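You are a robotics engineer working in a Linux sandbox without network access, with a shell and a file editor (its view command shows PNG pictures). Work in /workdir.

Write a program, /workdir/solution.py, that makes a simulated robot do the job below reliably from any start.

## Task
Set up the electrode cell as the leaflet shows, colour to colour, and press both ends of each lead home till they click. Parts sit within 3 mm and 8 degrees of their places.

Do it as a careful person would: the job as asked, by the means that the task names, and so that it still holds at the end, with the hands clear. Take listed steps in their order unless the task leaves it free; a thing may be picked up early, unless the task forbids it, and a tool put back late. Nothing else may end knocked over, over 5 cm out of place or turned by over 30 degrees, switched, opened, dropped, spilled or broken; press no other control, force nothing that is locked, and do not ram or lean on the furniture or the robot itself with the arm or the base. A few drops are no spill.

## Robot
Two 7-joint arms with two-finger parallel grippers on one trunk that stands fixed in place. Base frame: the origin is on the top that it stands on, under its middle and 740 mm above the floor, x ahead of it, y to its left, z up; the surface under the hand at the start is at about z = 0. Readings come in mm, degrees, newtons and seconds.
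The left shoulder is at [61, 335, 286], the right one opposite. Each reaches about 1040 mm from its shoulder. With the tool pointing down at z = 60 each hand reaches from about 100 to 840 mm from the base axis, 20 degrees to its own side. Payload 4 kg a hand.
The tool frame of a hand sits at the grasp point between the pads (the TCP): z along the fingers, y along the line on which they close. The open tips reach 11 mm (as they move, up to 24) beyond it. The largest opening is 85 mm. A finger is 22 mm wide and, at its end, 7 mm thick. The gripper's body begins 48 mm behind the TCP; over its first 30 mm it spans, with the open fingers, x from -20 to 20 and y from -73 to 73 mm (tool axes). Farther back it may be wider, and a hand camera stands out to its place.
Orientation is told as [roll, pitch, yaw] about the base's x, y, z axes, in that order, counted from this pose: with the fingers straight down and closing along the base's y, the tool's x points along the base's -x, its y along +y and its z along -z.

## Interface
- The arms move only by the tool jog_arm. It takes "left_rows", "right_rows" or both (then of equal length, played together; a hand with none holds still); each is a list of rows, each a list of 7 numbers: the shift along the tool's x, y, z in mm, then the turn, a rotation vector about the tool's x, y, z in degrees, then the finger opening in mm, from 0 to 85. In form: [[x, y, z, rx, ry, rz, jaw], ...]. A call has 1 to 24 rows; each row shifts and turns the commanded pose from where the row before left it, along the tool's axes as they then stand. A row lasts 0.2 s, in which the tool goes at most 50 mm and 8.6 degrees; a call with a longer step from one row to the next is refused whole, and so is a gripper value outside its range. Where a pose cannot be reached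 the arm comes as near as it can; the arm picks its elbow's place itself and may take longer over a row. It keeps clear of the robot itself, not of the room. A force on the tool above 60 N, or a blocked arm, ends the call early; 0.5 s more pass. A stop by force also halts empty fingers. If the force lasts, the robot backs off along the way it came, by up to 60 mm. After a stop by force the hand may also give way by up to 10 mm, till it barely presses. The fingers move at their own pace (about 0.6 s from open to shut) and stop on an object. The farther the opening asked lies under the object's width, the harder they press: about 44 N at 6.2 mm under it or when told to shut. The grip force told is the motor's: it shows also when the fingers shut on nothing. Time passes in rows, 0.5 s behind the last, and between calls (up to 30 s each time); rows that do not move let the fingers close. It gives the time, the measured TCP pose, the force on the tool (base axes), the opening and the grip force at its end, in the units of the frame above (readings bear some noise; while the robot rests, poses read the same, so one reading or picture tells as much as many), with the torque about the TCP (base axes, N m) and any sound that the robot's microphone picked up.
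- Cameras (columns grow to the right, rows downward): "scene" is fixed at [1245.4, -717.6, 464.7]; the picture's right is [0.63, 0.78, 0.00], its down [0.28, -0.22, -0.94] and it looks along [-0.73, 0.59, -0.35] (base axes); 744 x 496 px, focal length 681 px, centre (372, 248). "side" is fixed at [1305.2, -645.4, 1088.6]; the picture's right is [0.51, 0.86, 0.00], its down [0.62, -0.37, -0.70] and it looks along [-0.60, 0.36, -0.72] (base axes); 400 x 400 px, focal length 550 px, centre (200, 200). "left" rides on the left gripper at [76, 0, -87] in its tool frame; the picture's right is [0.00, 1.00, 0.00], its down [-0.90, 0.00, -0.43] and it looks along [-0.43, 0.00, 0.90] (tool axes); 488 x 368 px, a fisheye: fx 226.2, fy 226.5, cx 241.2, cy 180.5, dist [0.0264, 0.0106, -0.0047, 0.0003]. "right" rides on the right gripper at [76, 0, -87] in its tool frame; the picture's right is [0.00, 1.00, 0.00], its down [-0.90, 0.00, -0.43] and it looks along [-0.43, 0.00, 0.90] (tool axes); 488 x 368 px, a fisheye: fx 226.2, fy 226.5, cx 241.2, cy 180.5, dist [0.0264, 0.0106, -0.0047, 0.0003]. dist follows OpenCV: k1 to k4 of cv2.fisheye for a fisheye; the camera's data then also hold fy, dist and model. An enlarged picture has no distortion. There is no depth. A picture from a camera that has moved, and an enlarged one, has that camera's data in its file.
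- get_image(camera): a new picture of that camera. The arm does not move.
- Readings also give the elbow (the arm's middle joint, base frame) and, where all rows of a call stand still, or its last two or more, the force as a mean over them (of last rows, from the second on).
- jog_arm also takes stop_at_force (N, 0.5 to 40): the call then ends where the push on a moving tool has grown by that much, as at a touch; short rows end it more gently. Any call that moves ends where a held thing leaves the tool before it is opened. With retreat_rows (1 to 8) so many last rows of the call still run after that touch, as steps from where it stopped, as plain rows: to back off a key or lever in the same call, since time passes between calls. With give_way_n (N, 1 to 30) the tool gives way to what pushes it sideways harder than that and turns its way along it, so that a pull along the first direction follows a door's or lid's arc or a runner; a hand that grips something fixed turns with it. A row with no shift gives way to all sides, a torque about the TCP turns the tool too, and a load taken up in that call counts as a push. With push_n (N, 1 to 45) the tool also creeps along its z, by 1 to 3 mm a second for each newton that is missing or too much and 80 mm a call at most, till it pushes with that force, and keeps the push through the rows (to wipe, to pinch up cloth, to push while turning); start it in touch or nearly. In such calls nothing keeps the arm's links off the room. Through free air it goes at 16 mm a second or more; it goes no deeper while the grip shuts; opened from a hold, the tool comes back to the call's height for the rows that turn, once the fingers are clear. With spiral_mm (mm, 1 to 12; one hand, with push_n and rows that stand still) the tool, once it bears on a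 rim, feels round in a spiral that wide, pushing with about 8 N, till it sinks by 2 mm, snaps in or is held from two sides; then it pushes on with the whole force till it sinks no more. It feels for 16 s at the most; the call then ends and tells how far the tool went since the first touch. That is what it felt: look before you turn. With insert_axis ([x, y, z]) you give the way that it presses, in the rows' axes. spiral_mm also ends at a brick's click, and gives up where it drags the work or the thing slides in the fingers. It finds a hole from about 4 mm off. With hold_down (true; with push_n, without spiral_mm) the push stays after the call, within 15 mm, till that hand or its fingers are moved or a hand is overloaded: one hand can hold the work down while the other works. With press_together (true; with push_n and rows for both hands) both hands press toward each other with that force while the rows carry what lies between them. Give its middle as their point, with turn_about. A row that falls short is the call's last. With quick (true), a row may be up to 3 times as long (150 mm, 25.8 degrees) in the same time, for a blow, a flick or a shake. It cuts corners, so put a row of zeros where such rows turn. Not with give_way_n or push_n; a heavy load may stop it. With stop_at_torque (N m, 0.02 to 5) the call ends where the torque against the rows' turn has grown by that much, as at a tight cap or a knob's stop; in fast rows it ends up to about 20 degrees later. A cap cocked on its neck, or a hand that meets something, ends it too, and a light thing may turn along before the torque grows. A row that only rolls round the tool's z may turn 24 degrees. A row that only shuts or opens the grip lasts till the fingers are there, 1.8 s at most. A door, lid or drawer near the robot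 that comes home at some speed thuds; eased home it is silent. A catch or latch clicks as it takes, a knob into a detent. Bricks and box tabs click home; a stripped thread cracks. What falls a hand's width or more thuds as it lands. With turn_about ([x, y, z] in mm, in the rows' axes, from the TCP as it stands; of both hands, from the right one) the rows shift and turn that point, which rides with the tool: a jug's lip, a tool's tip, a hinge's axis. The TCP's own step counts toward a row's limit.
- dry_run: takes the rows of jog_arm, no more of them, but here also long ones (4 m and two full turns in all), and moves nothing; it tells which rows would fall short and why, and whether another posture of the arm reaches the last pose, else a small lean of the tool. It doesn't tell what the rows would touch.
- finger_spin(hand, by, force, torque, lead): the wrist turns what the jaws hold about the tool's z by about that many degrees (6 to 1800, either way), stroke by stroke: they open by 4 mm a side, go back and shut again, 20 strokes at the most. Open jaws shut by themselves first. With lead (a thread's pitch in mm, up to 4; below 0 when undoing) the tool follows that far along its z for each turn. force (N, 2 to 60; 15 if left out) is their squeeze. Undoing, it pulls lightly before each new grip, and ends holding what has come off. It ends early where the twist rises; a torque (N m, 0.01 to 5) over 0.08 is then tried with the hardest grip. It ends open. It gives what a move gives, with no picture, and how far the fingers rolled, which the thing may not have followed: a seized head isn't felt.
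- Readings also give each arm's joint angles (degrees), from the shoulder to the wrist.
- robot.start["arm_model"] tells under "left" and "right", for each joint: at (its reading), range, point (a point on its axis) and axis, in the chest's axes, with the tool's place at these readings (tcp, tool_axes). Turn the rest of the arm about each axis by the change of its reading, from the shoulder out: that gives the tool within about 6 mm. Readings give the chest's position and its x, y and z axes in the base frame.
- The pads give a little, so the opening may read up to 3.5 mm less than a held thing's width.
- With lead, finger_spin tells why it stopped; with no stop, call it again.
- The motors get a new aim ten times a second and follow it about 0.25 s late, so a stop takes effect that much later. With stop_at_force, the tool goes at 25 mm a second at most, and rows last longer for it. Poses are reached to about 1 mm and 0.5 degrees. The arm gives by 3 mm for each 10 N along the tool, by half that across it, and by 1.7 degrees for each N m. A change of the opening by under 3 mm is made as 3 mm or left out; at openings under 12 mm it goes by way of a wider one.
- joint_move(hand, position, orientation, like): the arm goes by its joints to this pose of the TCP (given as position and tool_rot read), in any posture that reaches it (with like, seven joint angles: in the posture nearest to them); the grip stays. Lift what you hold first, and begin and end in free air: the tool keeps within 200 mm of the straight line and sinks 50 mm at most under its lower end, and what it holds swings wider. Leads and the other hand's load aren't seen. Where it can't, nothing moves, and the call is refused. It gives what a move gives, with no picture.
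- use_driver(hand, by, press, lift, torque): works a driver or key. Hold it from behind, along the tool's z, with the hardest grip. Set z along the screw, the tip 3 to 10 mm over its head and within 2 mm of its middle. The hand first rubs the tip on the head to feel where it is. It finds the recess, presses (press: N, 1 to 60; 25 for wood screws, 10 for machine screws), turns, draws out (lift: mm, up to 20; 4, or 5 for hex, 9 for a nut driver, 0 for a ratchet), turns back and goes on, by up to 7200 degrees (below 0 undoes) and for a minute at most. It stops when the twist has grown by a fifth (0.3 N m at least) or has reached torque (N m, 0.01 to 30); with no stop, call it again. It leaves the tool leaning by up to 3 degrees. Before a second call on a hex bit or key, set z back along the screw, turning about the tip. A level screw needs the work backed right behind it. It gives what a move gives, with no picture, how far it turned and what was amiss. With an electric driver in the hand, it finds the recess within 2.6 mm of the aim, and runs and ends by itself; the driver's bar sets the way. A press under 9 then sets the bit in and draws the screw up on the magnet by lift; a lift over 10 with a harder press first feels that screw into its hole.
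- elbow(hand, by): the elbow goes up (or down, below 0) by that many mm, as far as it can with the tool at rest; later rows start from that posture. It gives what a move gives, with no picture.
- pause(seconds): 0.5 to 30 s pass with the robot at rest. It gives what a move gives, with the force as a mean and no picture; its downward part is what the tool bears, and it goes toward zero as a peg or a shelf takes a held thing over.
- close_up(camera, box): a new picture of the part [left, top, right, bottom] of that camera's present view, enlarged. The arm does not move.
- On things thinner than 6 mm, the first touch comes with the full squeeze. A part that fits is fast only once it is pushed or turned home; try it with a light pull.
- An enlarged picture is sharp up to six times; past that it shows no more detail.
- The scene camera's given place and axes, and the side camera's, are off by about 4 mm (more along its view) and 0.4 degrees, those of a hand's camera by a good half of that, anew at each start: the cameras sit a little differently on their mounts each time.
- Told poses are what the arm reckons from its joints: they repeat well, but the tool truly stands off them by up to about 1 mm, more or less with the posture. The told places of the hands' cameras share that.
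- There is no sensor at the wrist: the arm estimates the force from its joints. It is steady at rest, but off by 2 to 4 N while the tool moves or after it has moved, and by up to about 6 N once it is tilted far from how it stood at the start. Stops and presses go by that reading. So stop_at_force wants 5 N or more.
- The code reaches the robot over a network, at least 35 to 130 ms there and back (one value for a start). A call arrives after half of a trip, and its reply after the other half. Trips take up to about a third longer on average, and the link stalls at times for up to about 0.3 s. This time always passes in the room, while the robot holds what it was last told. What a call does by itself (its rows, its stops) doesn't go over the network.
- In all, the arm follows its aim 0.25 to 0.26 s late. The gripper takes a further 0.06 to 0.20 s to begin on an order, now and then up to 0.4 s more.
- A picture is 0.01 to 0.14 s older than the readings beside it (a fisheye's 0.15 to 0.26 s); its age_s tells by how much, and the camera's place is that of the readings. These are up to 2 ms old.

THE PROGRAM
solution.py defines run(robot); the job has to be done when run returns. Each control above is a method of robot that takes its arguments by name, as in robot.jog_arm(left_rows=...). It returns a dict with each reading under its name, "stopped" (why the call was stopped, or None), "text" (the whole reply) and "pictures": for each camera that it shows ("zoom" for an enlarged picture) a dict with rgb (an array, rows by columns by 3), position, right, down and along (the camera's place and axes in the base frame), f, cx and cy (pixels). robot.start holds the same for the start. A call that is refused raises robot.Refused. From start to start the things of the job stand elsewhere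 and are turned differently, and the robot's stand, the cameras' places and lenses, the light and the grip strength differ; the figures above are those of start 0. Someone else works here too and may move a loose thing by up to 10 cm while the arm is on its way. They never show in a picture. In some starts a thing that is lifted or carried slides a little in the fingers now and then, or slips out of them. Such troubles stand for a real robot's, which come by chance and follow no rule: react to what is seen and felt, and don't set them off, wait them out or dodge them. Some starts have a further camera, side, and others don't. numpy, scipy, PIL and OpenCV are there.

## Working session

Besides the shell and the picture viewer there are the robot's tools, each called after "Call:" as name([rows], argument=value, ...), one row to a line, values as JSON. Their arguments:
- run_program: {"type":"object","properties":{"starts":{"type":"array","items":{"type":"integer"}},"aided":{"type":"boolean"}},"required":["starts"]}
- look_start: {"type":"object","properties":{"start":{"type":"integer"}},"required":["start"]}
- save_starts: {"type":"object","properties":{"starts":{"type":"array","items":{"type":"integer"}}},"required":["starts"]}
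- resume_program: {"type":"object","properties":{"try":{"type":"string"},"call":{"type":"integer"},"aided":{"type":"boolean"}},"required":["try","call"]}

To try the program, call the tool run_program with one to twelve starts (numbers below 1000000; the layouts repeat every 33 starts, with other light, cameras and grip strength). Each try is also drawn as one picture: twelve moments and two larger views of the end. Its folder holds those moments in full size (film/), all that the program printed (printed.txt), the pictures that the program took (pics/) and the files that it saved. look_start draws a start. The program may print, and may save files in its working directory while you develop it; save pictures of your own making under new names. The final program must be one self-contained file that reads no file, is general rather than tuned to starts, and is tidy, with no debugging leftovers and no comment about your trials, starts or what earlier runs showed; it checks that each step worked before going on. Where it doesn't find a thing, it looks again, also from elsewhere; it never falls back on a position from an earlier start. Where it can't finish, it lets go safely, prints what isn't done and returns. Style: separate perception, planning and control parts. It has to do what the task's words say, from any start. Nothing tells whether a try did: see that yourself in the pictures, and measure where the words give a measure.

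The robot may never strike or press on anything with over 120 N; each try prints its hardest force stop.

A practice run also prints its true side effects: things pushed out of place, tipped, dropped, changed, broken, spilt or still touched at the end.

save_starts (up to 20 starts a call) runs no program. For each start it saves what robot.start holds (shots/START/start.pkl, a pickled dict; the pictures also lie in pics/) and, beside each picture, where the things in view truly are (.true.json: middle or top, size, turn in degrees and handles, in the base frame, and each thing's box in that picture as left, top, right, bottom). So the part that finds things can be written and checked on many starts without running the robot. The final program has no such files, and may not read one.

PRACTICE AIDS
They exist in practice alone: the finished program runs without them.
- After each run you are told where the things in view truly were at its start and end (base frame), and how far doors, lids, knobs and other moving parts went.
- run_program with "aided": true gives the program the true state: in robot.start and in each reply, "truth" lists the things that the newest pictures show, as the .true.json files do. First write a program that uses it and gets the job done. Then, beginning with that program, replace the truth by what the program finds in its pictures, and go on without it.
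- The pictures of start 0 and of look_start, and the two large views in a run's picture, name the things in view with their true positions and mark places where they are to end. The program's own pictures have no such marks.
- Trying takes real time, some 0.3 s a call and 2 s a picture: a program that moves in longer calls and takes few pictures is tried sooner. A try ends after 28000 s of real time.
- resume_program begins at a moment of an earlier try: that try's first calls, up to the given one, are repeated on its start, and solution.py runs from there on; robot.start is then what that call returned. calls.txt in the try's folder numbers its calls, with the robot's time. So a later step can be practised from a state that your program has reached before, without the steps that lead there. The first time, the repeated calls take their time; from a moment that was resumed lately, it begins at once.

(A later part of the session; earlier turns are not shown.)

```bash
cd /workdir; cat src/h_worker.py src/i_job.py
```

```text
class Helper:
    """The other hand. It waits out of the way, looks from the side at a connector that is being put on,
    and holds the potentiostat while a plug is pushed in."""

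    def __init__(self, hand, working_hand, scene):
        self.hand, self.working_hand, self.scene = hand, working_hand, scene

    def world(self, without=()):
        world = self.scene.obstacles(without, other_arm=False)
        world.solids += self.working_hand.solids()
        return world

    def travel(self, stations, posture):
        try:
            return self.hand.travel(self.world(), stations, posture, self.scene.cruise())
        finally:
            self.scene.other_arm = self.hand.solids()

    def park(self):
        hand, world = self.hand, self.world()
        tools = pose([300, -270 * self.scene.open_side, 500], DOWN @ turn(Z, np.arange(0, 360, 30.0)))
        postures, cost = hand.arm.best_postures(tools[:, None], world)
        cost += squeeze(world.room(tools, hand_spheres(85)) - 20) + abs(postures - hand.joints).max(-1)
        any(self.travel([tools[i]], postures[i]) for i in cheapest(cost)[:4])

    def look(self, target, **wishes):
        """A picture of a place at the working hand's fingertips, if there is a way to see it."""
        hand = self.hand
        for distance in (270, 350):
            for tool, posture in plan_view(hand.arm, self.world(), hand.joints, target, distance, (40, 55, 30), spare=70, **wishes):
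                if self.travel([tool], posture):
                    return hand.picture(target, 45)
        return None

    @contextmanager
    def holding(self, advance):
        """Bear down on the potentiostat, clear of the working hand as that goes on by the advance."""
        hand, scene = self.hand, self.scene
        try:
            hand.grip(0)
            room = self.world(["potentiostat"])
            room.solids += placed(pose(advance), self.working_hand.solids())
            places = carry(scene.poses["potentiostat"], block([30, 70, 110], [15, 40], [84]))
            for tool, posture in plan_touch(hand.arm, room, places):
                if self.travel([backed(tool, 30), tool], posture):
                    if not hand.feel(backed(tool, -6), 2.5):
                        hand.hold_down(25)
                    break
            yield
        finally:
            hand.go(backed(hand.aim, 40), 15)
            self.park()


class Worker:
    """Takes parts and puts them where they belong."""

    def __init__(self, hand, helper, scene, observer):
        self.hand, self.helper, self.scene, self.observer = hand, helper, scene, observer
        self.held = None                # the part's pose in the tool frame
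        self.source = None              # the tool pose and the posture at which it was taken

    def travel(self, stations, posture, world=None, cruise=None):
        if not self.hand.travel(world or self.scene.obstacles(), stations, posture, self.scene.cruise() if cruise is None else cruise):
            raise Trouble("the hand finds no way")

    @contextmanager
    def gripping(self, tool, gape):
        """Come the last of the way to a pose with open fingers; should the grip go wrong, open and back out."""
        hand = self.hand
        try:
            hand.feel(hand.line_up(tool, axis(tool, 2), (36, 20)))
            if gap(hand.pose, tool)[0] > 2.5:
                raise Trouble("something is under the fingers")
            yield
        except Trouble:
            self.scene.misses.append(tool)
            if hand.jaw < gape:
                hand.feel(tool)
                hand.grip(gape)
            hand.go(backed(tool, HOVER), 10)
            raise

    def lift(self, height):
        """Go straight up, unless what is held is caught on something."""
        top = shifted(self.hand.aim, height * Z)
        if not any(self.hand.feel(top, 5, 12) for _ in range(2)):
            raise Trouble("the load is caught")

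    def take(self, name, plan):
        """Grip a part and lift it clear."""
        hand, scene, how = self.hand, self.scene, HANDLING[sort_of(name)]
        expected = scene.poses[name]
        tool = expected @ plan.grasp
        hand.grip(plan.gape)
        self.travel([backed(tool, HOVER), tool], plan.pick_posture)
        if not self.observer.refine(name):
            scene.misses.append(tool)
            raise Trouble(f"the {name} isn't where it was")
        tool = shifted(tool, (origin(scene.poses[name]) - origin(expected)) * [1, 1, 0])
        with self.gripping(tool, plan.gape):
            hand.grip(how.hold)
            if not how.width - 3.5 < hand.opening < how.width + 1.5 + plan.gape - how.gape:
                raise Trouble(f"the fingers don't hold the {name}")
            held = centred(name, invert(hand.pose) @ scene.poses[name])
            self.lift(how.lift + 10)
        self.held, self.source, hand.load = held, (tool, plan.pick_posture), load_spheres(name, held)
        del scene.poses[name]
        scene.unrack(name)
        self.check_grip(name)

    def holds(self, name):
        """Whether the part is in the fingers; if it has slipped out, it is taken to lie below them."""
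        how = HANDLING[sort_of(name)]
        if self.held is not None and self.hand.opening < (how.width + how.hold) / 2 - 0.5:
            self.scene.lose(name, origin(self.hand.pose @ self.held))
            self.held = self.hand.load = None
        return self.held is not None

    def check_grip(self, name):
        if not self.holds(name):
            raise Trouble(f"the {name} has slipped out")

    def let_go(self, name, opening, then=None):
        """Open, perhaps close again above what has dropped, and back out. Then open so that nothing stays in the fingers."""
        hand = self.hand
        self.scene.poses[name] = hand.pose @ self.held
        hand.grip(opening)
        self.held = hand.load = None
        if then:
            hand.rest()
            hand.grip(then)
        hand.go(backed(hand.aim, 20), 7)
        hand.go(backed(hand.aim, 30))
        if sort_of(name) in TAILS:
            hand.grip(45)

    def put_down(self, name, tool, posture):
        """Carry the held part to a free spot, where the tool has this pose, and leave it there."""
        hand, lift = self.hand, HANDLING[sort_of(name)].lift
        self.travel([shifted(tool, (lift + 10) * Z), tool], posture, self.scene.tethered(name))
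        self.check_grip(name)
        with suppress(Trouble):                           # a part that has swung in the fingers touches early
            hand.feel(shifted(hand.line_up(tool, -Z, (lift + 4, lift)), -1.5 * Z), 2)
        hand.ease(-Z)
        self.let_go(name, hand.opening + 12)

    def put_back(self, name):
        """Leave the part where it was taken from; if there is no way there, below the hand."""
        with suppress(Trouble):
            if self.holds(name):
                self.put_down(name, *self.source)
        if self.holds(name):
            self.hand.feel(shifted(self.hand.aim, (self.source[0][2, 3] - self.hand.aim[2, 3]) * Z), 5)
            self.let_go(name, self.hand.opening + 12)

    def fetch(self, name, plan):
        self.take(name, plan)
        self.put_down(name, plan.goal @ invert(self.held), plan.place_posture)

    def hoist(self, name, plan):
        """Lift an end of a lead by its cable, and lay it out elsewhere."""
        hand, scene = self.hand, self.scene
        hand.grip(CORD_GAPE)
        self.travel([backed(plan.tool, HOVER), plan.tool], plan.pick_posture)
        with self.gripping(plan.tool, CORD_GAPE):
            hand.grip(0)
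            self.lift(50)
            if hand.opening < 0.8:
                raise Trouble("the fingers don't hold the cable")
        try:
            world, height = scene.tethered(name, plan.hang - 2 * KINDS[name].size, [name]), max(plan.hang + 60, 190)
            hand.feel(hand.arm.raised(hand.aim, height), 5, 12)
            hand.load = np.array([[*(hand.aim[2, :3] * -depth + 20 * Z), 15] for depth in np.arange(15, plan.hang - 15, 20)])
            self.travel([hand.arm.raised(plan.touchdown, height), plan.touchdown, plan.release], plan.place_posture, world, 0)
            hand.rest(1.5)
            hand.feel(plan.touchdown, 5, 10)
            hand.feel(plan.release, 5, 10)
        finally:
            scene.lose(name, origin(hand.pose) + origin(plan.touchdown - plan.release) * 0.7)
            hand.load = None
            hand.grip(30)
            hand.go(backed(hand.aim, 50), 15)

    def lay_out(self, name, plan):
        """Lift a lead clear by its connector and let its plug down in the open. Otherwise the plug would be
        dragged against the potentiostat."""
        hand, scene, plug_name = self.hand, self.scene, ends_of(colour_of(name))[0]
        for tool, posture in plan_layout(hand.arm, scene, name, plan.goal @ invert(self.held), plan.place_posture):
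            if hand.travel(scene.obstacles(), [tool], posture, scene.cruise()):
                self.check_grip(name)
                scene.poses[plug_name] = pose(origin(tool) * [1, 1, 0]) @ KINDS[plug_name].rests[0].attitude
        if hand.aim[2, 3] > DANGLE:
            hand.rest(3)
            hand.go(shifted(hand.aim, (DANGLE - 10 - hand.aim[2, 3]) * Z), 15)

    def present(self, name, plan):
        """Carry the held part to just before its seat. Gives the tool pose at which it is in there, and the way in."""
        scene, how = self.scene, HANDLING[sort_of(name)]
        for _ in range(3):
            tool, way = plan.goal @ invert(self.held), -axis(plan.goal, 2)
            self.travel([shifted(tool, -(how.entry + STANDOFF) * way), tool], plan.place_posture, scene.tethered(name))
            self.check_grip(name)
            seat, before = scene.seat(name), self.held
            self.held = self.observer.sight(name, before, self.helper) if how.catch else self.observer.in_hand(name, before)
            self.hand.load = load_spheres(name, self.held)
            if np.less(gap(before, self.held), (6, 6)).all():
                return shifted(plan.goal, origin(scene.seat(name) - seat)) @ invert(self.held), way
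            plan = plan_seat(self.hand.arm, scene, name, invert(self.held), self.hand.joints)
            if plan.cost == np.inf:
                break
        raise Trouble(f"the {name} has moved in the fingers")

    def steadied(self, name, advance):
        return self.helper.holding(advance) if sort_of(name) == "plug" else nullcontext()

    def insert(self, name, plan):
        """Carry the held part to its seat, put it in and let go. Tells whether it clicked."""
        hand, how = self.hand, HANDLING[sort_of(name)]
        tool, way = self.present(name, plan)
        start, clicks = hand.aim, hand.link.clicks
        with self.steadied(name, origin(tool - start)):
            try:
                (self.mate if how.catch else self.push_in)(name, tool, way)
            except Trouble:
                hand.go(start, 5)
                raise
            self.let_go(name, how.leave, 12 if name == "magnet" else None)
        return hand.link.clicks > clicks

    def push_in(self, name, tool, way):
        """Take the tool along the way to the pose at which the held part is in its seat."""
        hand, how = self.hand, HANDLING[sort_of(name)]
        home = hand.line_up(tool, way, (how.entry + 9, how.entry + 3))
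        if name == "magnet":
            hand.feel(home, 2)
        else:
            hand.feel(shifted(home, 4 * way), 2)
            if origin(tool - hand.pose) @ way > 2:
                hand.seek(way)
            hand.ease(way)
        if origin(tool - hand.pose) @ way > 2.5:
            raise Trouble(f"the {name} doesn't go in")

    def mate(self, name, tool, way):
        """Find the seat of the held end by light touches round where it is expected, and push it home."""
        hand, how, clicks = self.hand, HANDLING[sort_of(name)], self.hand.link.clicks
        inside = 0.8 * how.entry + 0.3
        for touch in range(4 if sort_of(name) == "connector" else 8):
            goal = shifted(tool, frame(way, X + Z) @ heading(137.5 * touch) * 1.15 * np.sqrt(touch))
            hand.go(shifted(goal, -(how.entry + 13) * way), 5)
            hand.go(shifted(hand.line_up(goal, way, (how.entry + 8, how.entry + 3)), -(how.entry + 1.5) * way))
            idle = hand.force
            hand.press(shifted(goal, -(inside - 1) * way), way, idle, 6, 1.5)
            self.check_grip(name)
            if origin(goal - hand.pose) @ way < inside:
                hand.press(shifted(goal, 4 * way), way, idle, 30)
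                hand.rest()
                if hand.link.clicks > clicks or -3 < origin(goal - hand.pose) @ way < how.catch + 1.5:
                    return hand.ease(way)
                break
            hand.go(shifted(hand.aim, -10 * way), 5)
        raise Trouble(f"the {name} doesn't go in")

    def press_home(self, name):
        """Press on an end that is in its seat; tells whether it clicked, or is as far in as it goes."""
        hand, way, clicks = self.hand, -axis(self.scene.seat(name), 2), self.hand.link.clicks
        gape, hold = (18, 7) if sort_of(name) == "plug" else (0, 0)
        hand.grip(gape)
        for tool, posture in plan_press(hand.arm, self.scene, name):
            start = shifted(tool, -5 * way)
            if hand.travel(self.scene.obstacles(), [backed(start, HOVER), start], posture, self.scene.cruise()):
                with self.steadied(name, origin(tool - hand.pose)):
                    with self.gripping(start, gape):
                        hand.grip(hold)
                    firm = hand.press(shifted(tool, 11 * way), way, hand.force, 32)
                    hand.rest()
                    hand.go(shifted(hand.pose, -4 * way), 5)
                    hand.grip(gape)
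                    hand.go(backed(hand.aim, HOVER), 10)
                return firm or hand.link.clicks > clicks
        return False

    def drag(self, opening, start, end, posture):
        """Touch the magnet's top with a fingertip, and drag it along. One that leans is touched early."""
        hand = self.hand
        hand.grip(opening)
        self.travel([backed(start, HOVER), start], posture)
        aim, idle = hand.line_up(start, axis(start, 2), (52, 46)), hand.force
        hand.feel(backed(aim, -3), 2)
        if -3 < hand.pose[2, 3] - start[2, 3] < 14:
            hand.press(shifted(start, -3 * Z), -Z, idle, 5, 1)
            for _ in range(4):
                rest = origin(end - hand.pose) * [1, 1, 0]
                if norm(rest) > 0.5:
                    hand.go(shifted(hand.aim, rest), 2)
        hand.go(backed(hand.aim, 8), 4)
        hand.go(backed(hand.aim, HOVER), 15)


# ======================================================================================
# The job
# ======================================================================================

class Job:
    ATTEMPTS = 8

    def __init__(self, robot):
        link = Link(robot)
        open_side = np.sign(robot.start["pictures"]["scene"]["position"][1])
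        self.hand, other_hand = (Hand(link, name) for name in ("left", "right")[::int(open_side)])
        self.scene = Scene(open_side)
        self.observer = Observer(self.hand, self.scene)
        self.helper = Helper(other_hand, self.hand, self.scene)
        self.worker = Worker(self.hand, self.helper, self.scene, self.observer)

    def prepare(self):
        """Take the other arm out of the way and get to know the table."""
        scene, observer = self.scene, self.observer
        for hand in (self.helper.hand, self.hand):
            hand.go(hand.arm.raised(hand.aim, 380))
        self.helper.park()
        self.helper.hand.cast = self.hand.link.colour_cast(self.helper.hand.name)
        tiles = observer.survey()
        scene.note("leaflet", find_leaflet(tiles, scene.open_side)[0])
        observer.sketch(["potentiostat", "holder", "lid", "glass", "magnet", *PLUGS, *CONNECTORS], tiles)
        observer.locate("potentiostat")
        observer.calibrate()
        observer.locate("potentiostat")
        observer.align_scene_camera()
        observer.locate("holder")

    def pick(self, name):
        """Take a part so that it can be put in; one that lies awkwardly is first moved to a better spot."""
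        scene, arm = self.scene, self.hand.arm
        for toll in (2, 4, 6, np.inf):                    # what a further detour has to save
            if name not in [f"{colour} electrode" for colour in scene.racked]:
                self.observer.locate(name)
            if name == "magnet" and not is_upright(scene.poses[name]):
                self.worker.drag(*plan_topple(arm, scene))
                plan = Plan()
                continue
            plan = Plan() if name in scene.doubtful and toll < np.inf else plan_install(arm, scene, name)
            fetch = plan_fetch(arm, scene, name) if plan.cost > 5 + toll else Plan()
            least = min(plan.cost, fetch.cost + toll)
            awkward = least > 8 + toll and sort_of(name) in TAILS
            hoist = plan_hoist(arm, scene, name, self.observer.inspect_cord(name)) if awkward else Hoist()
            if hoist.cost + 4 + toll < least:
                self.worker.hoist(name, hoist)
            elif least < plan.cost:
                self.worker.fetch(name, fetch)
            else:
                break
        if plan.cost == np.inf:
            raise Trouble(f"the hand can't get at the {name}")
        self.worker.take(name, plan)
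        return plan

    def put_in(self, name, plan):
        """Put the held part in, at the third go if need be; tells whether it clicked."""
        try:
            for _ in range(2):
                with suppress(Trouble):
                    return self.worker.insert(name, plan)
                self.worker.check_grip(name)
            return self.worker.insert(name, plan)
        finally:
            if name in CONNECTORS:
                self.helper.park()

    def centre_magnet(self):
        for _ in range(8):
            if is_upright(self.scene.poses["magnet"]) and gap(self.scene.poses["magnet"], self.scene.seat("magnet"))[0] < 1.9:
                return
            self.worker.drag(*plan_nudge(self.hand.arm, self.scene))
            if not self.observer.check("magnet"):
                break
        raise Trouble("the magnet doesn't get to the middle of the glass")

    def attempt(self, name, again):
        """One try at bringing a part to its seat. After a failed one, things may be elsewhere: even in their seats."""
        scene, observer, sort, clicked = self.scene, self.observer, sort_of(name), False
        if sort == "plug":
            observer.find_sockets()
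        elif again and name == "glass":
            observer.locate("potentiostat")
        elif again and sort == "electrode" and scene.racked:
            observer.locate("holder")
        if not (again and observer.check(name)):
            plan = self.pick(name)
            if sort == "connector" and not scene.seated.intersection(ends_of(colour_of(name))):
                self.worker.lay_out(name, plan)
            clicked = self.put_in(name, plan)
            if not observer.check(name):
                raise Trouble(f"the {name} isn't in its seat")
        if sort in TAILS and not clicked and not (self.worker.press_home(name) and observer.check(name)):
            raise Trouble(f"the {name} doesn't click")
        if name == "magnet":
            self.centre_magnet()
        scene.seated.add(name)

    def install(self, names, urgency=lambda name: 0, failures=0):
        """Bring parts to their seats, the most urgent first, trying again after each trouble."""
        failures = dict.fromkeys(names, failures)
        while failures:
            name = min(failures, key=lambda one: (failures[one] // 2, -urgency(one)))
            try:
                self.attempt(name, failures[name] > 0)
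                del failures[name]
            except Trouble:
                self.worker.put_back(name)
                failures[name] += 1
                if failures[name] == self.ATTEMPTS:
                    raise

    def distance(self, name, other):
        """How far a part lies, seen from above, from the seat of another."""
        known = name in self.scene.poses
        return norm(origin(self.scene.poses[name] - self.scene.seat(other))[:2]) if known else np.inf

    def plug_urgency(self, name):
        """First come plugs that another would cover; else the cables lie best if the nearest to the cell is first."""
        return -min(70, *(self.distance(name, other) for other in PLUGS if other != name)) - SOCKETS[colour_of(name)] / 100

    def do(self):
        scene = self.scene
        self.prepare()
        for name in SEATS:
            if sort_of(name) not in TAILS:
                self.install([name])
        self.install(CONNECTORS, lambda name: -self.distance(name, name))     # a far lead is dragged across the near ones
        self.observer.sketch(PLUGS, self.observer.survey())
        self.install(PLUGS, self.plug_urgency)
        for name in ["yellow electrode", *CONNECTORS, *PLUGS]:
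            if not self.observer.check(name):
                scene.seated.remove(name)
                self.install([name], failures=1)

    def withdraw(self):
        """Take both hands well clear."""
        with suppress(Trouble):
            self.observer.stand_over(np.array([350, 200 * self.scene.open_side, 0.0]), 520, (90, 75, 60), spare=340)


def run(robot):
    job = Job(robot)
    try:
        job.do()
    except Trouble as trouble:
        print(f"Given up, as {trouble}. Not done:", ", ".join(name for name in SEATS if name not in job.scene.seated))
    job.withdraw()
```

```bash
cd /workdir; cat src/e_plan.py
```

```text
class Handling(NamedTuple):
    """How a kind of part is gripped, by its round body, and put in."""
    width: float
    body: tuple                         # the stretch of its axis that the pads may hold
    bite: float                         # how much of that they should
    steepest: float                     # how far the fingers may lean from that axis as it goes in
    gape: float                         # the opening to come with, the one to hold with and the one to let go with
    hold: float
    leave: float
    lift: float                         # how far it is lifted clear
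    entry: float                        # how far it goes into its seat
    mouth: float                        # how far the seat's mouth lies behind the seated part's origin
    catch: float                        # how far before its seat it meets a catch


HOVER = 60.0                            # the hand takes a last look from so far before a grasp
STANDOFF = 16.0                         # and with the part so far before its seat's mouth
STRADDLE = 40.0                         # the opening with one finger inside the glass and one outside
TOPPLE = 14.0                           # how far the top of a magnet on its rim is dragged to tip it over
DANGLE = 400.0                          # how far a lead reaches down from its connector
CORD_GAPE = 16.0                        # the opening to come to a cable with
HANDLING = {
    "glass": Handling(56, (25, 60), 22, 30, 72, 52, 66, 15, 11, 11, 0),
    "magnet": Handling(19, (0, 11), 6.5, 0, 29, 14, 21, 15, 45, 45, 0),
    "lid": Handling(60, (8, 22), 12, 30, 76, 55, 70, 15, 10, 8, 0),
    "electrode": Handling(12, (-14, 14), 17, 105, 22, 6, 18, 48, 44, -14, 0),
    "connector": Handling(15, (-10.5, 10.5), 13, 105, 22, 5, 21, 25, 10, -15, 5),
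    "plug": Handling(12, (-7, 14), 19, 105, 20, 3, 18, 25, 14, -14, 5),
}


def centred(name, held):
    """How a round part lies in the tool frame once the pads have closed on its sides or its ends."""
    along = axis(held, 2)
    flat = unit(along * (Y if abs(along[1]) > 0.75 else X + Z))
    place = middle(name, held) if name != "lid" else origin(held)
    R = turn(unit(np.cross(along, flat)), angle(along, flat))
    return pose(place * [1, 0, 1], R) @ shifted(held, -place)


def load_spheres(name, held):
    """Spheres round a part that lies so in the tool frame."""
    rows = []
    for T, half, _ in placed(held, KINDS[name].solids):
        radius = min(half)
        spans = [np.linspace(radius - h, h - radius, int(np.ceil((h - radius) / radius * 1.5)) + 1) for h in half]
        rows += [(*centre, radius) for centre in carry(T, block(*spans))]
    return np.array(rows)


def covered(G, stations, tip):
    """Which of these places on a part's axis the pads cover."""
    line = carry(invert(G), stations[:, None] * Z)
    return (abs(line[..., 0]) < 10.5) & (line[..., 2] < tip - 1.5) & (line[..., 2] > tip - 30)


def grasps(name, T, least=0.45):
    """Tool poses on a part, in its own frame, and how poor a hold each gives."""
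    how, upright = HANDLING[sort_of(name)], is_upright(T)
    low, high = how.body
    if upright:
        rolls, stations = np.arange(0, 180, 15), high - np.array([0.5, 0.75][:1 + (name != "magnet")]) * how.bite
    else:                                                 # close level with the table
        rolls, stations = np.degrees(np.arctan2(T[2, 1], T[2, 0])) + np.array([0, -10, 10]), np.arange(low - 6, high + 7, 2)
    roll, tilt, station, flip = grid(rolls, np.arange(-150, 151, 15), stations, [0, 180])
    keep = abs(tilt) <= (45 if upright else 150)
    roll, tilt, station, flip = roll[keep], tilt[keep], station[keep], flip[keep]
    G = pose(station[:, None] * Z, turn(Z, roll) @ turn(Y, tilt) @ DOWN @ turn(Z, flip))
    tools, tip = T @ G, tip_reach(how.width)
    down = -tools[:, 2, 2]
    corner = 11 * abs(tools[:, 2, 0]) + (how.gape / 2 + 7) * abs(tools[:, 2, 1])
    floor = T[2, 3] - (how.width / 2 if not upright else 100 if sort_of(name) == "electrode" else 0)
    depth = np.minimum(np.interp(abs(tilt), [0, 90], [how.bite / 2, 7]),
                       (tools[:, 2, 3] - corner - floor - 2) / np.maximum(down, 0.05))
    G = G @ pose((depth - tip)[:, None] * Z)
    held = 0.5 * covered(G, np.arange(low + 0.25, high, 0.5), tip).sum(1)
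    cost = (12 if how.catch and least > 0.3 else 4) * (1 - np.minimum(held / (0.88 * how.bite - 0.5), 1)) + (1 - down) + 5 * abs(tools[:, 2, 1])
    keep = (held >= least * how.bite) & (down > 0.45)
    G, cost = G[keep], cost[keep]
    own = Obstacles(KINDS[name].solids[1:], -np.inf)
    cost += squeeze(np.minimum(*(own.room(G, hand_spheres(w)) for w in (how.gape, how.width))) + 0.5) / 2
    return G[np.isfinite(cost)], cost[np.isfinite(cost)]


def squeeze(room):
    """The cost of having so little room."""
    return np.where(room > 0.3, 4 * np.exp(-np.maximum(room, 0) / 2.5), np.inf)


def backed(tools, distance):
    return tools @ pose(-distance * Z)


def cheapest(cost, likeness=None):
    """The indices of the finite costs, lowest first; of those that are alike, only the lowest."""
    order = np.argsort(cost)[:np.isfinite(cost).sum()]
    if likeness is None or not len(order):
        return order
    return order[np.sort(np.unique(np.round(likeness[order]), axis=0, return_index=True)[1])]


def manner(name, G):
    """What tells grasps apart as a part goes in: their roll doesn't, unless the part's own does."""
    return np.c_[G[:, 2, 0] * 10, G[:, 2, 2] * 10, G[:, 2, 3] / 2, G[:, 0, :2] * 10 * (name == "lid"),
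                 G[:, 0, :3] * (sort_of(name) == "connector")]


def reach_costs(arm, world, tools, gape):
    """Postures and costs to come to these tool poses with open fingers, and to lift from them."""
    postures, cost = arm.best_postures(np.stack([backed(tools, HOVER), tools, shifted(tools, 50 * Z)], 1), world)
    live = np.isfinite(cost)
    cost[live] += 2 * squeeze(np.min([world.room(backed(tools[live], d), hand_spheres(gape)) for d in (0, 20, HOVER)], 0))
    return postures, cost


def shunned(scene, tools):
    """The cost of trying again much like what went wrong."""
    return sum(5 * np.exp(-(distance / 30) ** 2 - (degrees / 20) ** 2)
               for distance, degrees in (gap(miss, tools) for miss in scene.misses))


def tangle(tools, gape, strands, snag=14.0):
    """The cost of the cables and ends that would get under the open fingers, or between them and be snagged."""
    local, radii = carry(invert(tools), strands[:, :3]), strands[:, 3]
    behind = tip_reach(gape) + 1 + radii - local[..., 2]
    x, y = abs(local[..., 0]) - radii, abs(local[..., 1]) - radii - gape / 2
    within = (behind > 0) & (x < np.interp(behind, [36, 46], [12, 22]))
    between, under = within & (y < 0), within & (y > -2 * radii) & (y < np.interp(behind, [0, 8, 38, 48], [8, 14, 15, 36]))
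    flat, thick = strands[:, 2] < 4.5, radii > 3.6
    return np.maximum(between * np.where(flat, 0.3, 1) * snag, under * np.where(thick, 12, np.where(flat, 1, 3))).max(-1, initial=0)


def pick_costs(arm, scene, name, tools, gape):
    """Postures and costs to take a part from where it is with the hand at these poses."""
    world = scene.obstacles([name], -5)
    postures, cost = reach_costs(arm, world, tools, gape)
    live = np.isfinite(cost)
    lifted = np.min([world.room(shifted(tools[live], height * Z), hand_spheres(gape - 6)) for height in (18, 36, 54)], 0)
    own, others = scene.strands(name)
    cost[live] += squeeze(lifted + 1) + shunned(scene, tools[live]) + tangle(tools[live], gape, own, 1.5) + tangle(tools[live], gape, others)
    return postures, cost


def is_overhung(scene, name):
    """Whether a loose end of a lead would catch on something as it is lifted."""
    if sort_of(name) not in TAILS:
        return False
    spheres = load_spheres(name, scene.poses[name])
    return scene.obstacles([name], -5).clearance(spheres[:, :3] + np.arange(15, 70, 8)[:, None, None] * Z, spheres[:, 3]).min() < -1


def seat_costs(arm, scene, name, G, goals):
    """Postures and costs to put a part, gripped so, into each of the goals."""
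    host, how = SEATS[name][0], HANDLING[sort_of(name)]
    world = scene.obstacles([name, host if host != "potentiostat" else "glass"], -5)
    tools = goals @ G
    before = shifted(tools, axis(goals[0], 2) * (how.entry + STANDOFF))
    postures, cost = arm.best_postures(np.stack([before, tools, backed(tools, 40)], 1), world)
    if angle(axis(G, 2), -Z) > how.steepest + 1:
        cost += np.inf
    live = np.isfinite(cost)
    if live.any():
        closed, open_ = hand_spheres(how.width), hand_spheres(how.leave)
        cost[live] += squeeze(np.min([world.room(before[live], closed), world.room(tools[live], closed),
                                      *(world.room(backed(tools[live], d), open_) for d in (0, 15, 40))], 0))
    return postures, cost


def seat_options(scene, name):
    """The poses that a part may take in its seat, and their costs."""
    sort, seat = sort_of(name), scene.seat(name)
    goals = seat @ spin(Z, np.arange(0, 360, 360 if sort == "lid" else 5 if sort == "connector" else 10))
    cost = np.zeros(len(goals))
    if sort == "magnet":                                  # the fingers don't reach the glass's floor
        goals = shifted(goals, 14 * Z)
    if sort == "connector":                               # its cable should run clear of the pins, toward its plug
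        others = [carry(scene.seat(other), 20 * Z) for other in SEATS if "electrode" in other and other != SEATS[name][0]]
        cable = carry(goals, TAILS[sort] + np.arange(-7, 33, 4)[:, None] * X)
        cost += 2.5 * np.exp(-(norm((cable[:, :, None] - others)[..., :2]).min((1, 2)) / 13) ** 2)
        plug_at = origin(scene.seat(name.replace("connector", "plug")) @ pose(150 * Z))
        cost += (angle(axis(goals, 0), (plug_at - origin(seat)) * [1, 1, 0]) / 130) ** 2
    return goals, cost


class Plan(NamedTuple):
    cost: float = np.inf                # infinity if there is no way
    grasp: np.ndarray = None            # the tool in the part's frame
    gape: float = 0.0
    pick_posture: np.ndarray = None
    goal: np.ndarray = None             # the part's pose
    place_posture: np.ndarray = None


def plan_seat(arm, scene, name, grasp, posture):
    """The best way for a part that is gripped so to go into its seat, from about this posture."""
    goals, goal_costs = seat_options(scene, name)
    postures, cost = seat_costs(arm, scene, name, grasp, goals)
    cost += goal_costs + 0.5 * abs(postures - posture).max(1)
    return Plan(cost.min(), grasp, HANDLING[sort_of(name)].gape, posture, goals[cost.argmin()], postures[cost.argmin()])


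def plan_install(arm, scene, name):
    """The best way to take a part from where it is to its seat."""
    T, best = scene.poses[name], Plan()
    G, hold_costs = grasps(name, T)
    if not len(G) or is_overhung(scene, name):
        return best
    picks, costs = pick_costs(arm, scene, name, T @ G, HANDLING[sort_of(name)].gape)
    costs += hold_costs
    for i in cheapest(costs, manner(name, G)):
        if costs[i] + 0.5 < best.cost:
            plan = plan_seat(arm, scene, name, G[i], picks[i])
            best = min(best, plan._replace(cost=plan.cost + costs[i]), key=lambda one: one.cost)
    return best


def free_spots(scene, name):
    """Places on the table before the potentiostat to put a part down on, and the cost of how hemmed in they are."""
    x, y = grid(np.arange(-190, 171, 60), [-140, -180, -215])
    places, world = carry(scene.poses["potentiostat"], np.c_[x, y, 0 * x]) * [1, 1, 0], scene.tethered(name, 0, [name])
    places = places[norm(places - world.leash[0]) < world.leash[1]]
    room = Obstacles(world.solids, -np.inf).distance(places + 8 * Z) - KINDS[name].size
    cost = 2 * np.exp(-room / 25)
    for colour in LEADS:
        ends = [origin(scene.poses[end]) * [1, 1, 0] for end in ends_of(colour) if end in scene.poses and end != name]
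        if ends:
            cost += 4 * np.exp(-norm(places[:, None] - np.linspace(ends[0], ends[-1], 20)).min(1) / 35)
    return places[room > 10], cost[room > 10]


def handy_poses(arm, scene, name):
    """Poses on the free spots, and the costs of taking a part from them to its seat."""
    T, how, world = scene.poses[name], HANDLING[sort_of(name)], scene.obstacles([name], -5)
    places, crowding = free_spots(scene, name)
    if abs(T[2, 2]) < 0.7:
        height, R = how.width / 2, frame(axis(T, 2) * [1, 1, 0], axis(T, 0))
    else:
        height, R = T[2, 3] - scene.ground(name), T[:3, :3]
    spot, yaw = grid(range(len(places)), np.arange(0, 360, 30))
    poses = pose(places[spot.astype(int)] + height * Z, turn(Z, yaw) @ R)
    goals, goal_costs = seat_options(scene, name)
    G, hold_costs = grasps(name, pose(height * Z, R))
    kinds = cheapest(hold_costs, manner(name, G))[:60]
    rest = np.array([hold_costs[i] + (seat_costs(arm, scene, name, G[i], goals)[1] + goal_costs).min() for i in kinds])
    cost = np.full(len(poses), np.inf)
    for i in cheapest(rest)[:4 * bool(len(poses))]:
        cost = np.minimum(cost, rest[i] + reach_costs(arm, world, poses @ G[kinds[i]], how.gape)[1])
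    return poses, cost + crowding[spot.astype(int)]


def plan_fetch(arm, scene, name):
    """The best way to put a part down where it is handy. For that any hold will do, also one by its
    ends or a skew one, in which the closing fingers turn it. The cost is that of going on from there,
    or that of the grip if it is greater."""
    T, how, world = scene.poses[name], HANDLING[sort_of(name)], scene.obstacles([name], -5)
    poses, onward = handy_poses(arm, scene, name)
    G, hold_costs = grasps(name, T, 0.2)
    if not len(G) or not np.isfinite(onward).any() or is_overhung(scene, name):
        return Plan()
    poses, onward = poses[np.isfinite(onward)], onward[np.isfinite(onward)]
    distance, degrees = gap(T, poses)
    stations = np.arange(-30.0, 30)
    pads = covered(G, stations, tip_reach(how.width))
    off_middle = abs(pads @ stations) / pads.sum(1)
    holds = [(0, 0)] if is_upright(T) else [(0, skew) for skew in (0, -15, 15, -30, 30, -45, 45)]
    holds += [(90, skew) for skew in (0, -15, 15, -30, 30) if len(holds) > 1 and sort_of(name) == "connector"]
    best, lowest = Plan(), np.inf
    for across, skew in holds:
        K, gape = spin(T[2, :3], across + skew), how.gape + across / 12 + 32 * np.sin(np.radians(abs(skew)))
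        picks, costs = pick_costs(arm, scene, name, T @ K @ G, gape)
        costs += hold_costs + (skew / 22) ** 2 + across / 90 + (off_middle / 2) ** 2 * bool(across or skew)
        costs += squeeze(np.minimum(Obstacles(KINDS[name].solids, -np.inf).room(K @ G, hand_spheres(gape)) + 2,
                                    Obstacles(KINDS[name].solids[1:], -np.inf).room(K @ G, hand_spheres(gape - 7)) + 2))
        grips = spin(T[2, :3], across) @ G
        for i in cheapest(costs, np.c_[G[:, :3, 2] * 10, G[:, :3, 0]])[:3]:
            if costs[i] + onward.min() < lowest:
                postures, cost = reach_costs(arm, world, poses @ grips[i], gape)
                cost += costs[i] + onward + distance / 250 + degrees / 90 + 0.5 * abs(postures - picks[i]).max(1)
                if cost.min() < lowest:
                    j, lowest = cost.argmin(), cost.min()
                    best = Plan(max(onward[j], costs[i] - 2), K @ G[i], gape, picks[i], poses[j], postures[j])
    return best


class Hoist(NamedTuple):
    """A way to move an end of a lead by its cable."""
    cost: float = np.inf
    tool: np.ndarray = None             # the pose to grip the cable at
    pick_posture: np.ndarray = None
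    hang: float = 0.0                   # how far the end dangles below the fingers
    touchdown: np.ndarray = None        # the pose at which it meets the table again
    release: np.ndarray = None          # and the one at which it lies there
    place_posture: np.ndarray = None


def plan_hoist(arm, scene, name, cord):
    """The best way to lift an end that the fingers can't get at, and to lay it out on a free spot."""
    world, tip = scene.obstacles([name], -5), tip_reach(CORD_GAPE)
    sure = np.flatnonzero((cord.lengths > 10) & (cord.errors < 4))
    which, tilt, bearing, roll = grid(sure, [0, 20, 40], np.arange(0, 360, 45), np.arange(0, 360, 22.5))
    which, R = which.astype(int), turn(Z, bearing) @ turn(Y, tilt) @ DOWN @ turn(Z, roll)
    askew = abs(cord.directions[which, None] @ R)[:, 0]
    corner = 11 * abs(R[:, 2, 0]) + (CORD_GAPE / 2 + 7) * abs(R[:, 2, 1])
    depth = np.minimum(8.0, (cord.places[which, 2] + 1.5 - corner) / -R[:, 2, 2])
    keep = (askew[:, 1] < 0.4) & (askew[:, 2] < 0.8) & (depth > 1.5) & ((tilt > 0) | (bearing == 0))
    which, tools = which[keep], backed(pose(cord.places[which], R), (tip - depth)[:, None])[keep]
    spots, crowding = free_spots(scene, name)
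    if not len(tools) or not len(spots):
        return Hoist()
    strands = np.concatenate([rows[(rows[:, 3] > 3.6) | (colour != colour_of(name))] for colour, rows in scene.cables.items()])
    picks, costs = reach_costs(arm, world, tools, CORD_GAPE)
    costs += (3 * askew[keep, 1] + (8 - depth[keep]) / 4 + (cord.lengths / 30 + cord.errors / 3)[which]
              + shunned(scene, tools) + tangle(tools, CORD_GAPE, strands)
              + squeeze(np.min([world.room(shifted(tools, height * Z), hand_spheres(0)) for height in (20, 40, 60)], 0)))
    spot, yaw = grid(range(len(spots)), np.arange(0, 360, 45))
    crowding += 3 * np.exp(-norm(spots - origin(scene.poses[name])) / 60)
    spots, crowding = spots[spot.astype(int)], crowding[spot.astype(int)]
    toward_cell, best = unit((origin(scene.seat("glass")) - spots) * [1, 0.2, 0]), Hoist()
    for i in cheapest(costs, which[:, None] // 3)[:4]:
        hang, R = cord.lengths[which[i]] + 2 * KINDS[name].size, turn(Z, yaw) @ tools[i, :3, :3]
        touchdown = pose(spots + (hang + tip) * Z, R)
        release = pose(spots + (hang - KINDS[name].size) * toward_cell + (tip + 14) * Z, R)
        world = scene.tethered(name, cord.lengths[which[i]], [name])
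        postures, cost = arm.best_postures(np.stack([touchdown, release, backed(release, 50)], 1), world)
        cost += (costs[i] + crowding + abs(postures - picks[i]).max(1) + angle(heading(yaw), X) / 90
                 + squeeze(np.min([world.room(T, hand_spheres(CORD_GAPE)) for T in (touchdown, release)], 0) / 4))
        if cost.min() < best.cost:
            j = cost.argmin()
            best = Hoist(cost[j], tools[i], picks[i], hang, touchdown[j], release[j], postures[j])
    return best


def plan_layout(arm, scene, name, tool, posture):
    """Tool poses and postures to lift a lead by its connector, from above its plug, and to let the plug down
    on a free spot. They are near to the pose and the posture in which the connector goes onto its electrode."""
    plug_name, world = ends_of(colour_of(name))[0], scene.obstacles()
    spots, crowding = free_spots(scene, plug_name)
    x, y, _ = carry(invert(scene.poses["potentiostat"]), spots).T
    places = list(spots[cheapest(crowding + abs(x + 130) / 200 + abs(y + 215) / 30)[:1]])
    if plug_name in scene.poses:
        places.insert(0, origin(scene.poses[plug_name]))
    stops = []
    for place in (place + (DANGLE + 180) * Z for place in places):
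        tools = np.array([arm.raised(T, 0) for T in pose(place, turn(Z, np.arange(0, 360, 15.0)) @ tool[:3, :3])])
        postures, cost = arm.best_postures(np.stack([tools, shifted(tools, -190 * Z)], 1), world)
        cost += norm(origin(tools) - place) / 30 + abs(postures - posture).max(1) + squeeze(world.room(tools, hand_spheres(15)) / 4)
        stops += [(tools[i], postures[i]) for i in cheapest(cost)[:1]]
    return stops


def plan_touch(arm, world, places):
    """The tool pose and the posture to bear down on one of these places with closed fingertips."""
    which, tilt, bearing, roll = grid(range(len(places)), [0, 15, 30], np.arange(0, 360, 45), np.arange(0, 360, 45))
    R = turn(Z, bearing) @ turn(Y, tilt) @ DOWN @ turn(Z, roll)
    corner = 11 * abs(R[:, 2, 0]) + 7 * abs(R[:, 2, 1])
    tools = backed(pose(places[which.astype(int)] + corner[:, None] * Z, R), tip_reach(0))
    postures, cost = arm.best_postures(np.stack([backed(tools, HOVER), tools], 1), world)
    cost += tilt / 30 + squeeze(np.min([world.room(backed(tools, d), hand_spheres(0)) for d in (0, HOVER)], 0) / 8)
    return [(tools[i], postures[i]) for i in cheapest(cost)[:6]]


def plan_press(arm, scene, name):
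    """Tool poses and postures to press on an end that is in its seat: on a connector's top, or on the
    shoulder of a plug, with the fingers round its tail."""
    T, world = scene.poses[name], scene.obstacles([name, SEATS[name][0]] if sort_of(name) == "connector" else [name])
    if sort_of(name) == "connector":
        return plan_touch(arm, world, carry(T, 10.5 * Z)[None])
    behind = carry(T, (14 + 11) * Z) + (tip_reach(7) - 8) * Z
    tools = pose(behind, frame(-Z, axis(scene.seat(name), 2) * [[1], [-1]]))
    postures, cost = arm.best_postures(np.stack([backed(tools, HOVER), tools], 1), world)
    return [(tools[i], postures[i]) for i in cheapest(cost)]


def plan_topple(arm, scene):
    """How to tip over a magnet that stands on its rim: closed fingertips drag its top toward the more open side.
    Gives the opening, the tool poses at both ends of the stroke, and the posture."""
    T, world = scene.poses["magnet"], scene.obstacles(["magnet"])
    top, ways = middle("magnet", T) + 9.5 * Z, axis(T, 2) * [[1], [-1]]
    way = ways[Obstacles(world.solids, -np.inf).distance(top + 25 * ways).argmax()]
    for tool, posture in plan_touch(arm, world, top[None]):
        return 0, tool, shifted(tool, TOPPLE * way), posture
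    raise Trouble("no finger gets at the magnet")


def plan_nudge(arm, scene):
    """How to drag the magnet toward the middle of the glass, or off its rim, with one fingertip on its top while
    the other finger stays outside the wall. Gives the same as plan_topple."""
    T = scene.poses["magnet"]
    glass, magnet = origin(scene.poses["glass"]), middle("magnet", T)
    stroke = glass - magnet if is_upright(T) else np.copysign(TOPPLE, (glass - magnet) @ axis(T, 2)) * axis(T, 2)
    bearing, flip, lean, radius, share = grid(np.arange(0, 360, 15), [0, 180], [3, 8], np.arange(2, 14), [1, 0.7, 0.5, 0.3])
    spheres, half = hand_spheres(STRADDLE), share[:, None] * stroke * [0.5, 0.5, 0]
    edges = pose(glass + heading(bearing) * radius[:, None] + (15 if is_upright(T) else 23) * Z,
                 turn(Z, bearing - 90) @ turn(X, -lean) @ DOWN)         # of the fingertip, halfway along
    midway = edges @ pose([0, STRADDLE / 2, -tip_reach(STRADDLE)]) @ spin(Z, flip)
    strokes = np.stack([shifted(midway, -half), shifted(midway, half)], 1)
    beside = abs(carry(invert(shifted(edges, -half)), magnet))
    off_top = np.hypot(np.maximum(beside[:, 0] - 10, 0), beside[:, 1])
    points = carry(strokes, spheres[0]) - glass
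    wall = np.hypot(norm(points[..., :2]) - 26.5, np.maximum(points[..., 2] - 58.5, 0)) - 1.5 - spheres[1]
    world = scene.obstacles(["glass", "magnet"])
    postures, cost = arm.best_postures(strokes, world)
    cost += (squeeze(wall.min((1, 2))) + squeeze(world.room(strokes, spheres).min(1)) + 4 * (1 - share)
             + squeeze((7.5 if is_upright(T) else 4.5) - off_top))
    if cost.min() == np.inf:
        raise Trouble("no finger gets at the magnet")
    return STRADDLE, *strokes[cost.argmin()], postures[cost.argmin()]
```

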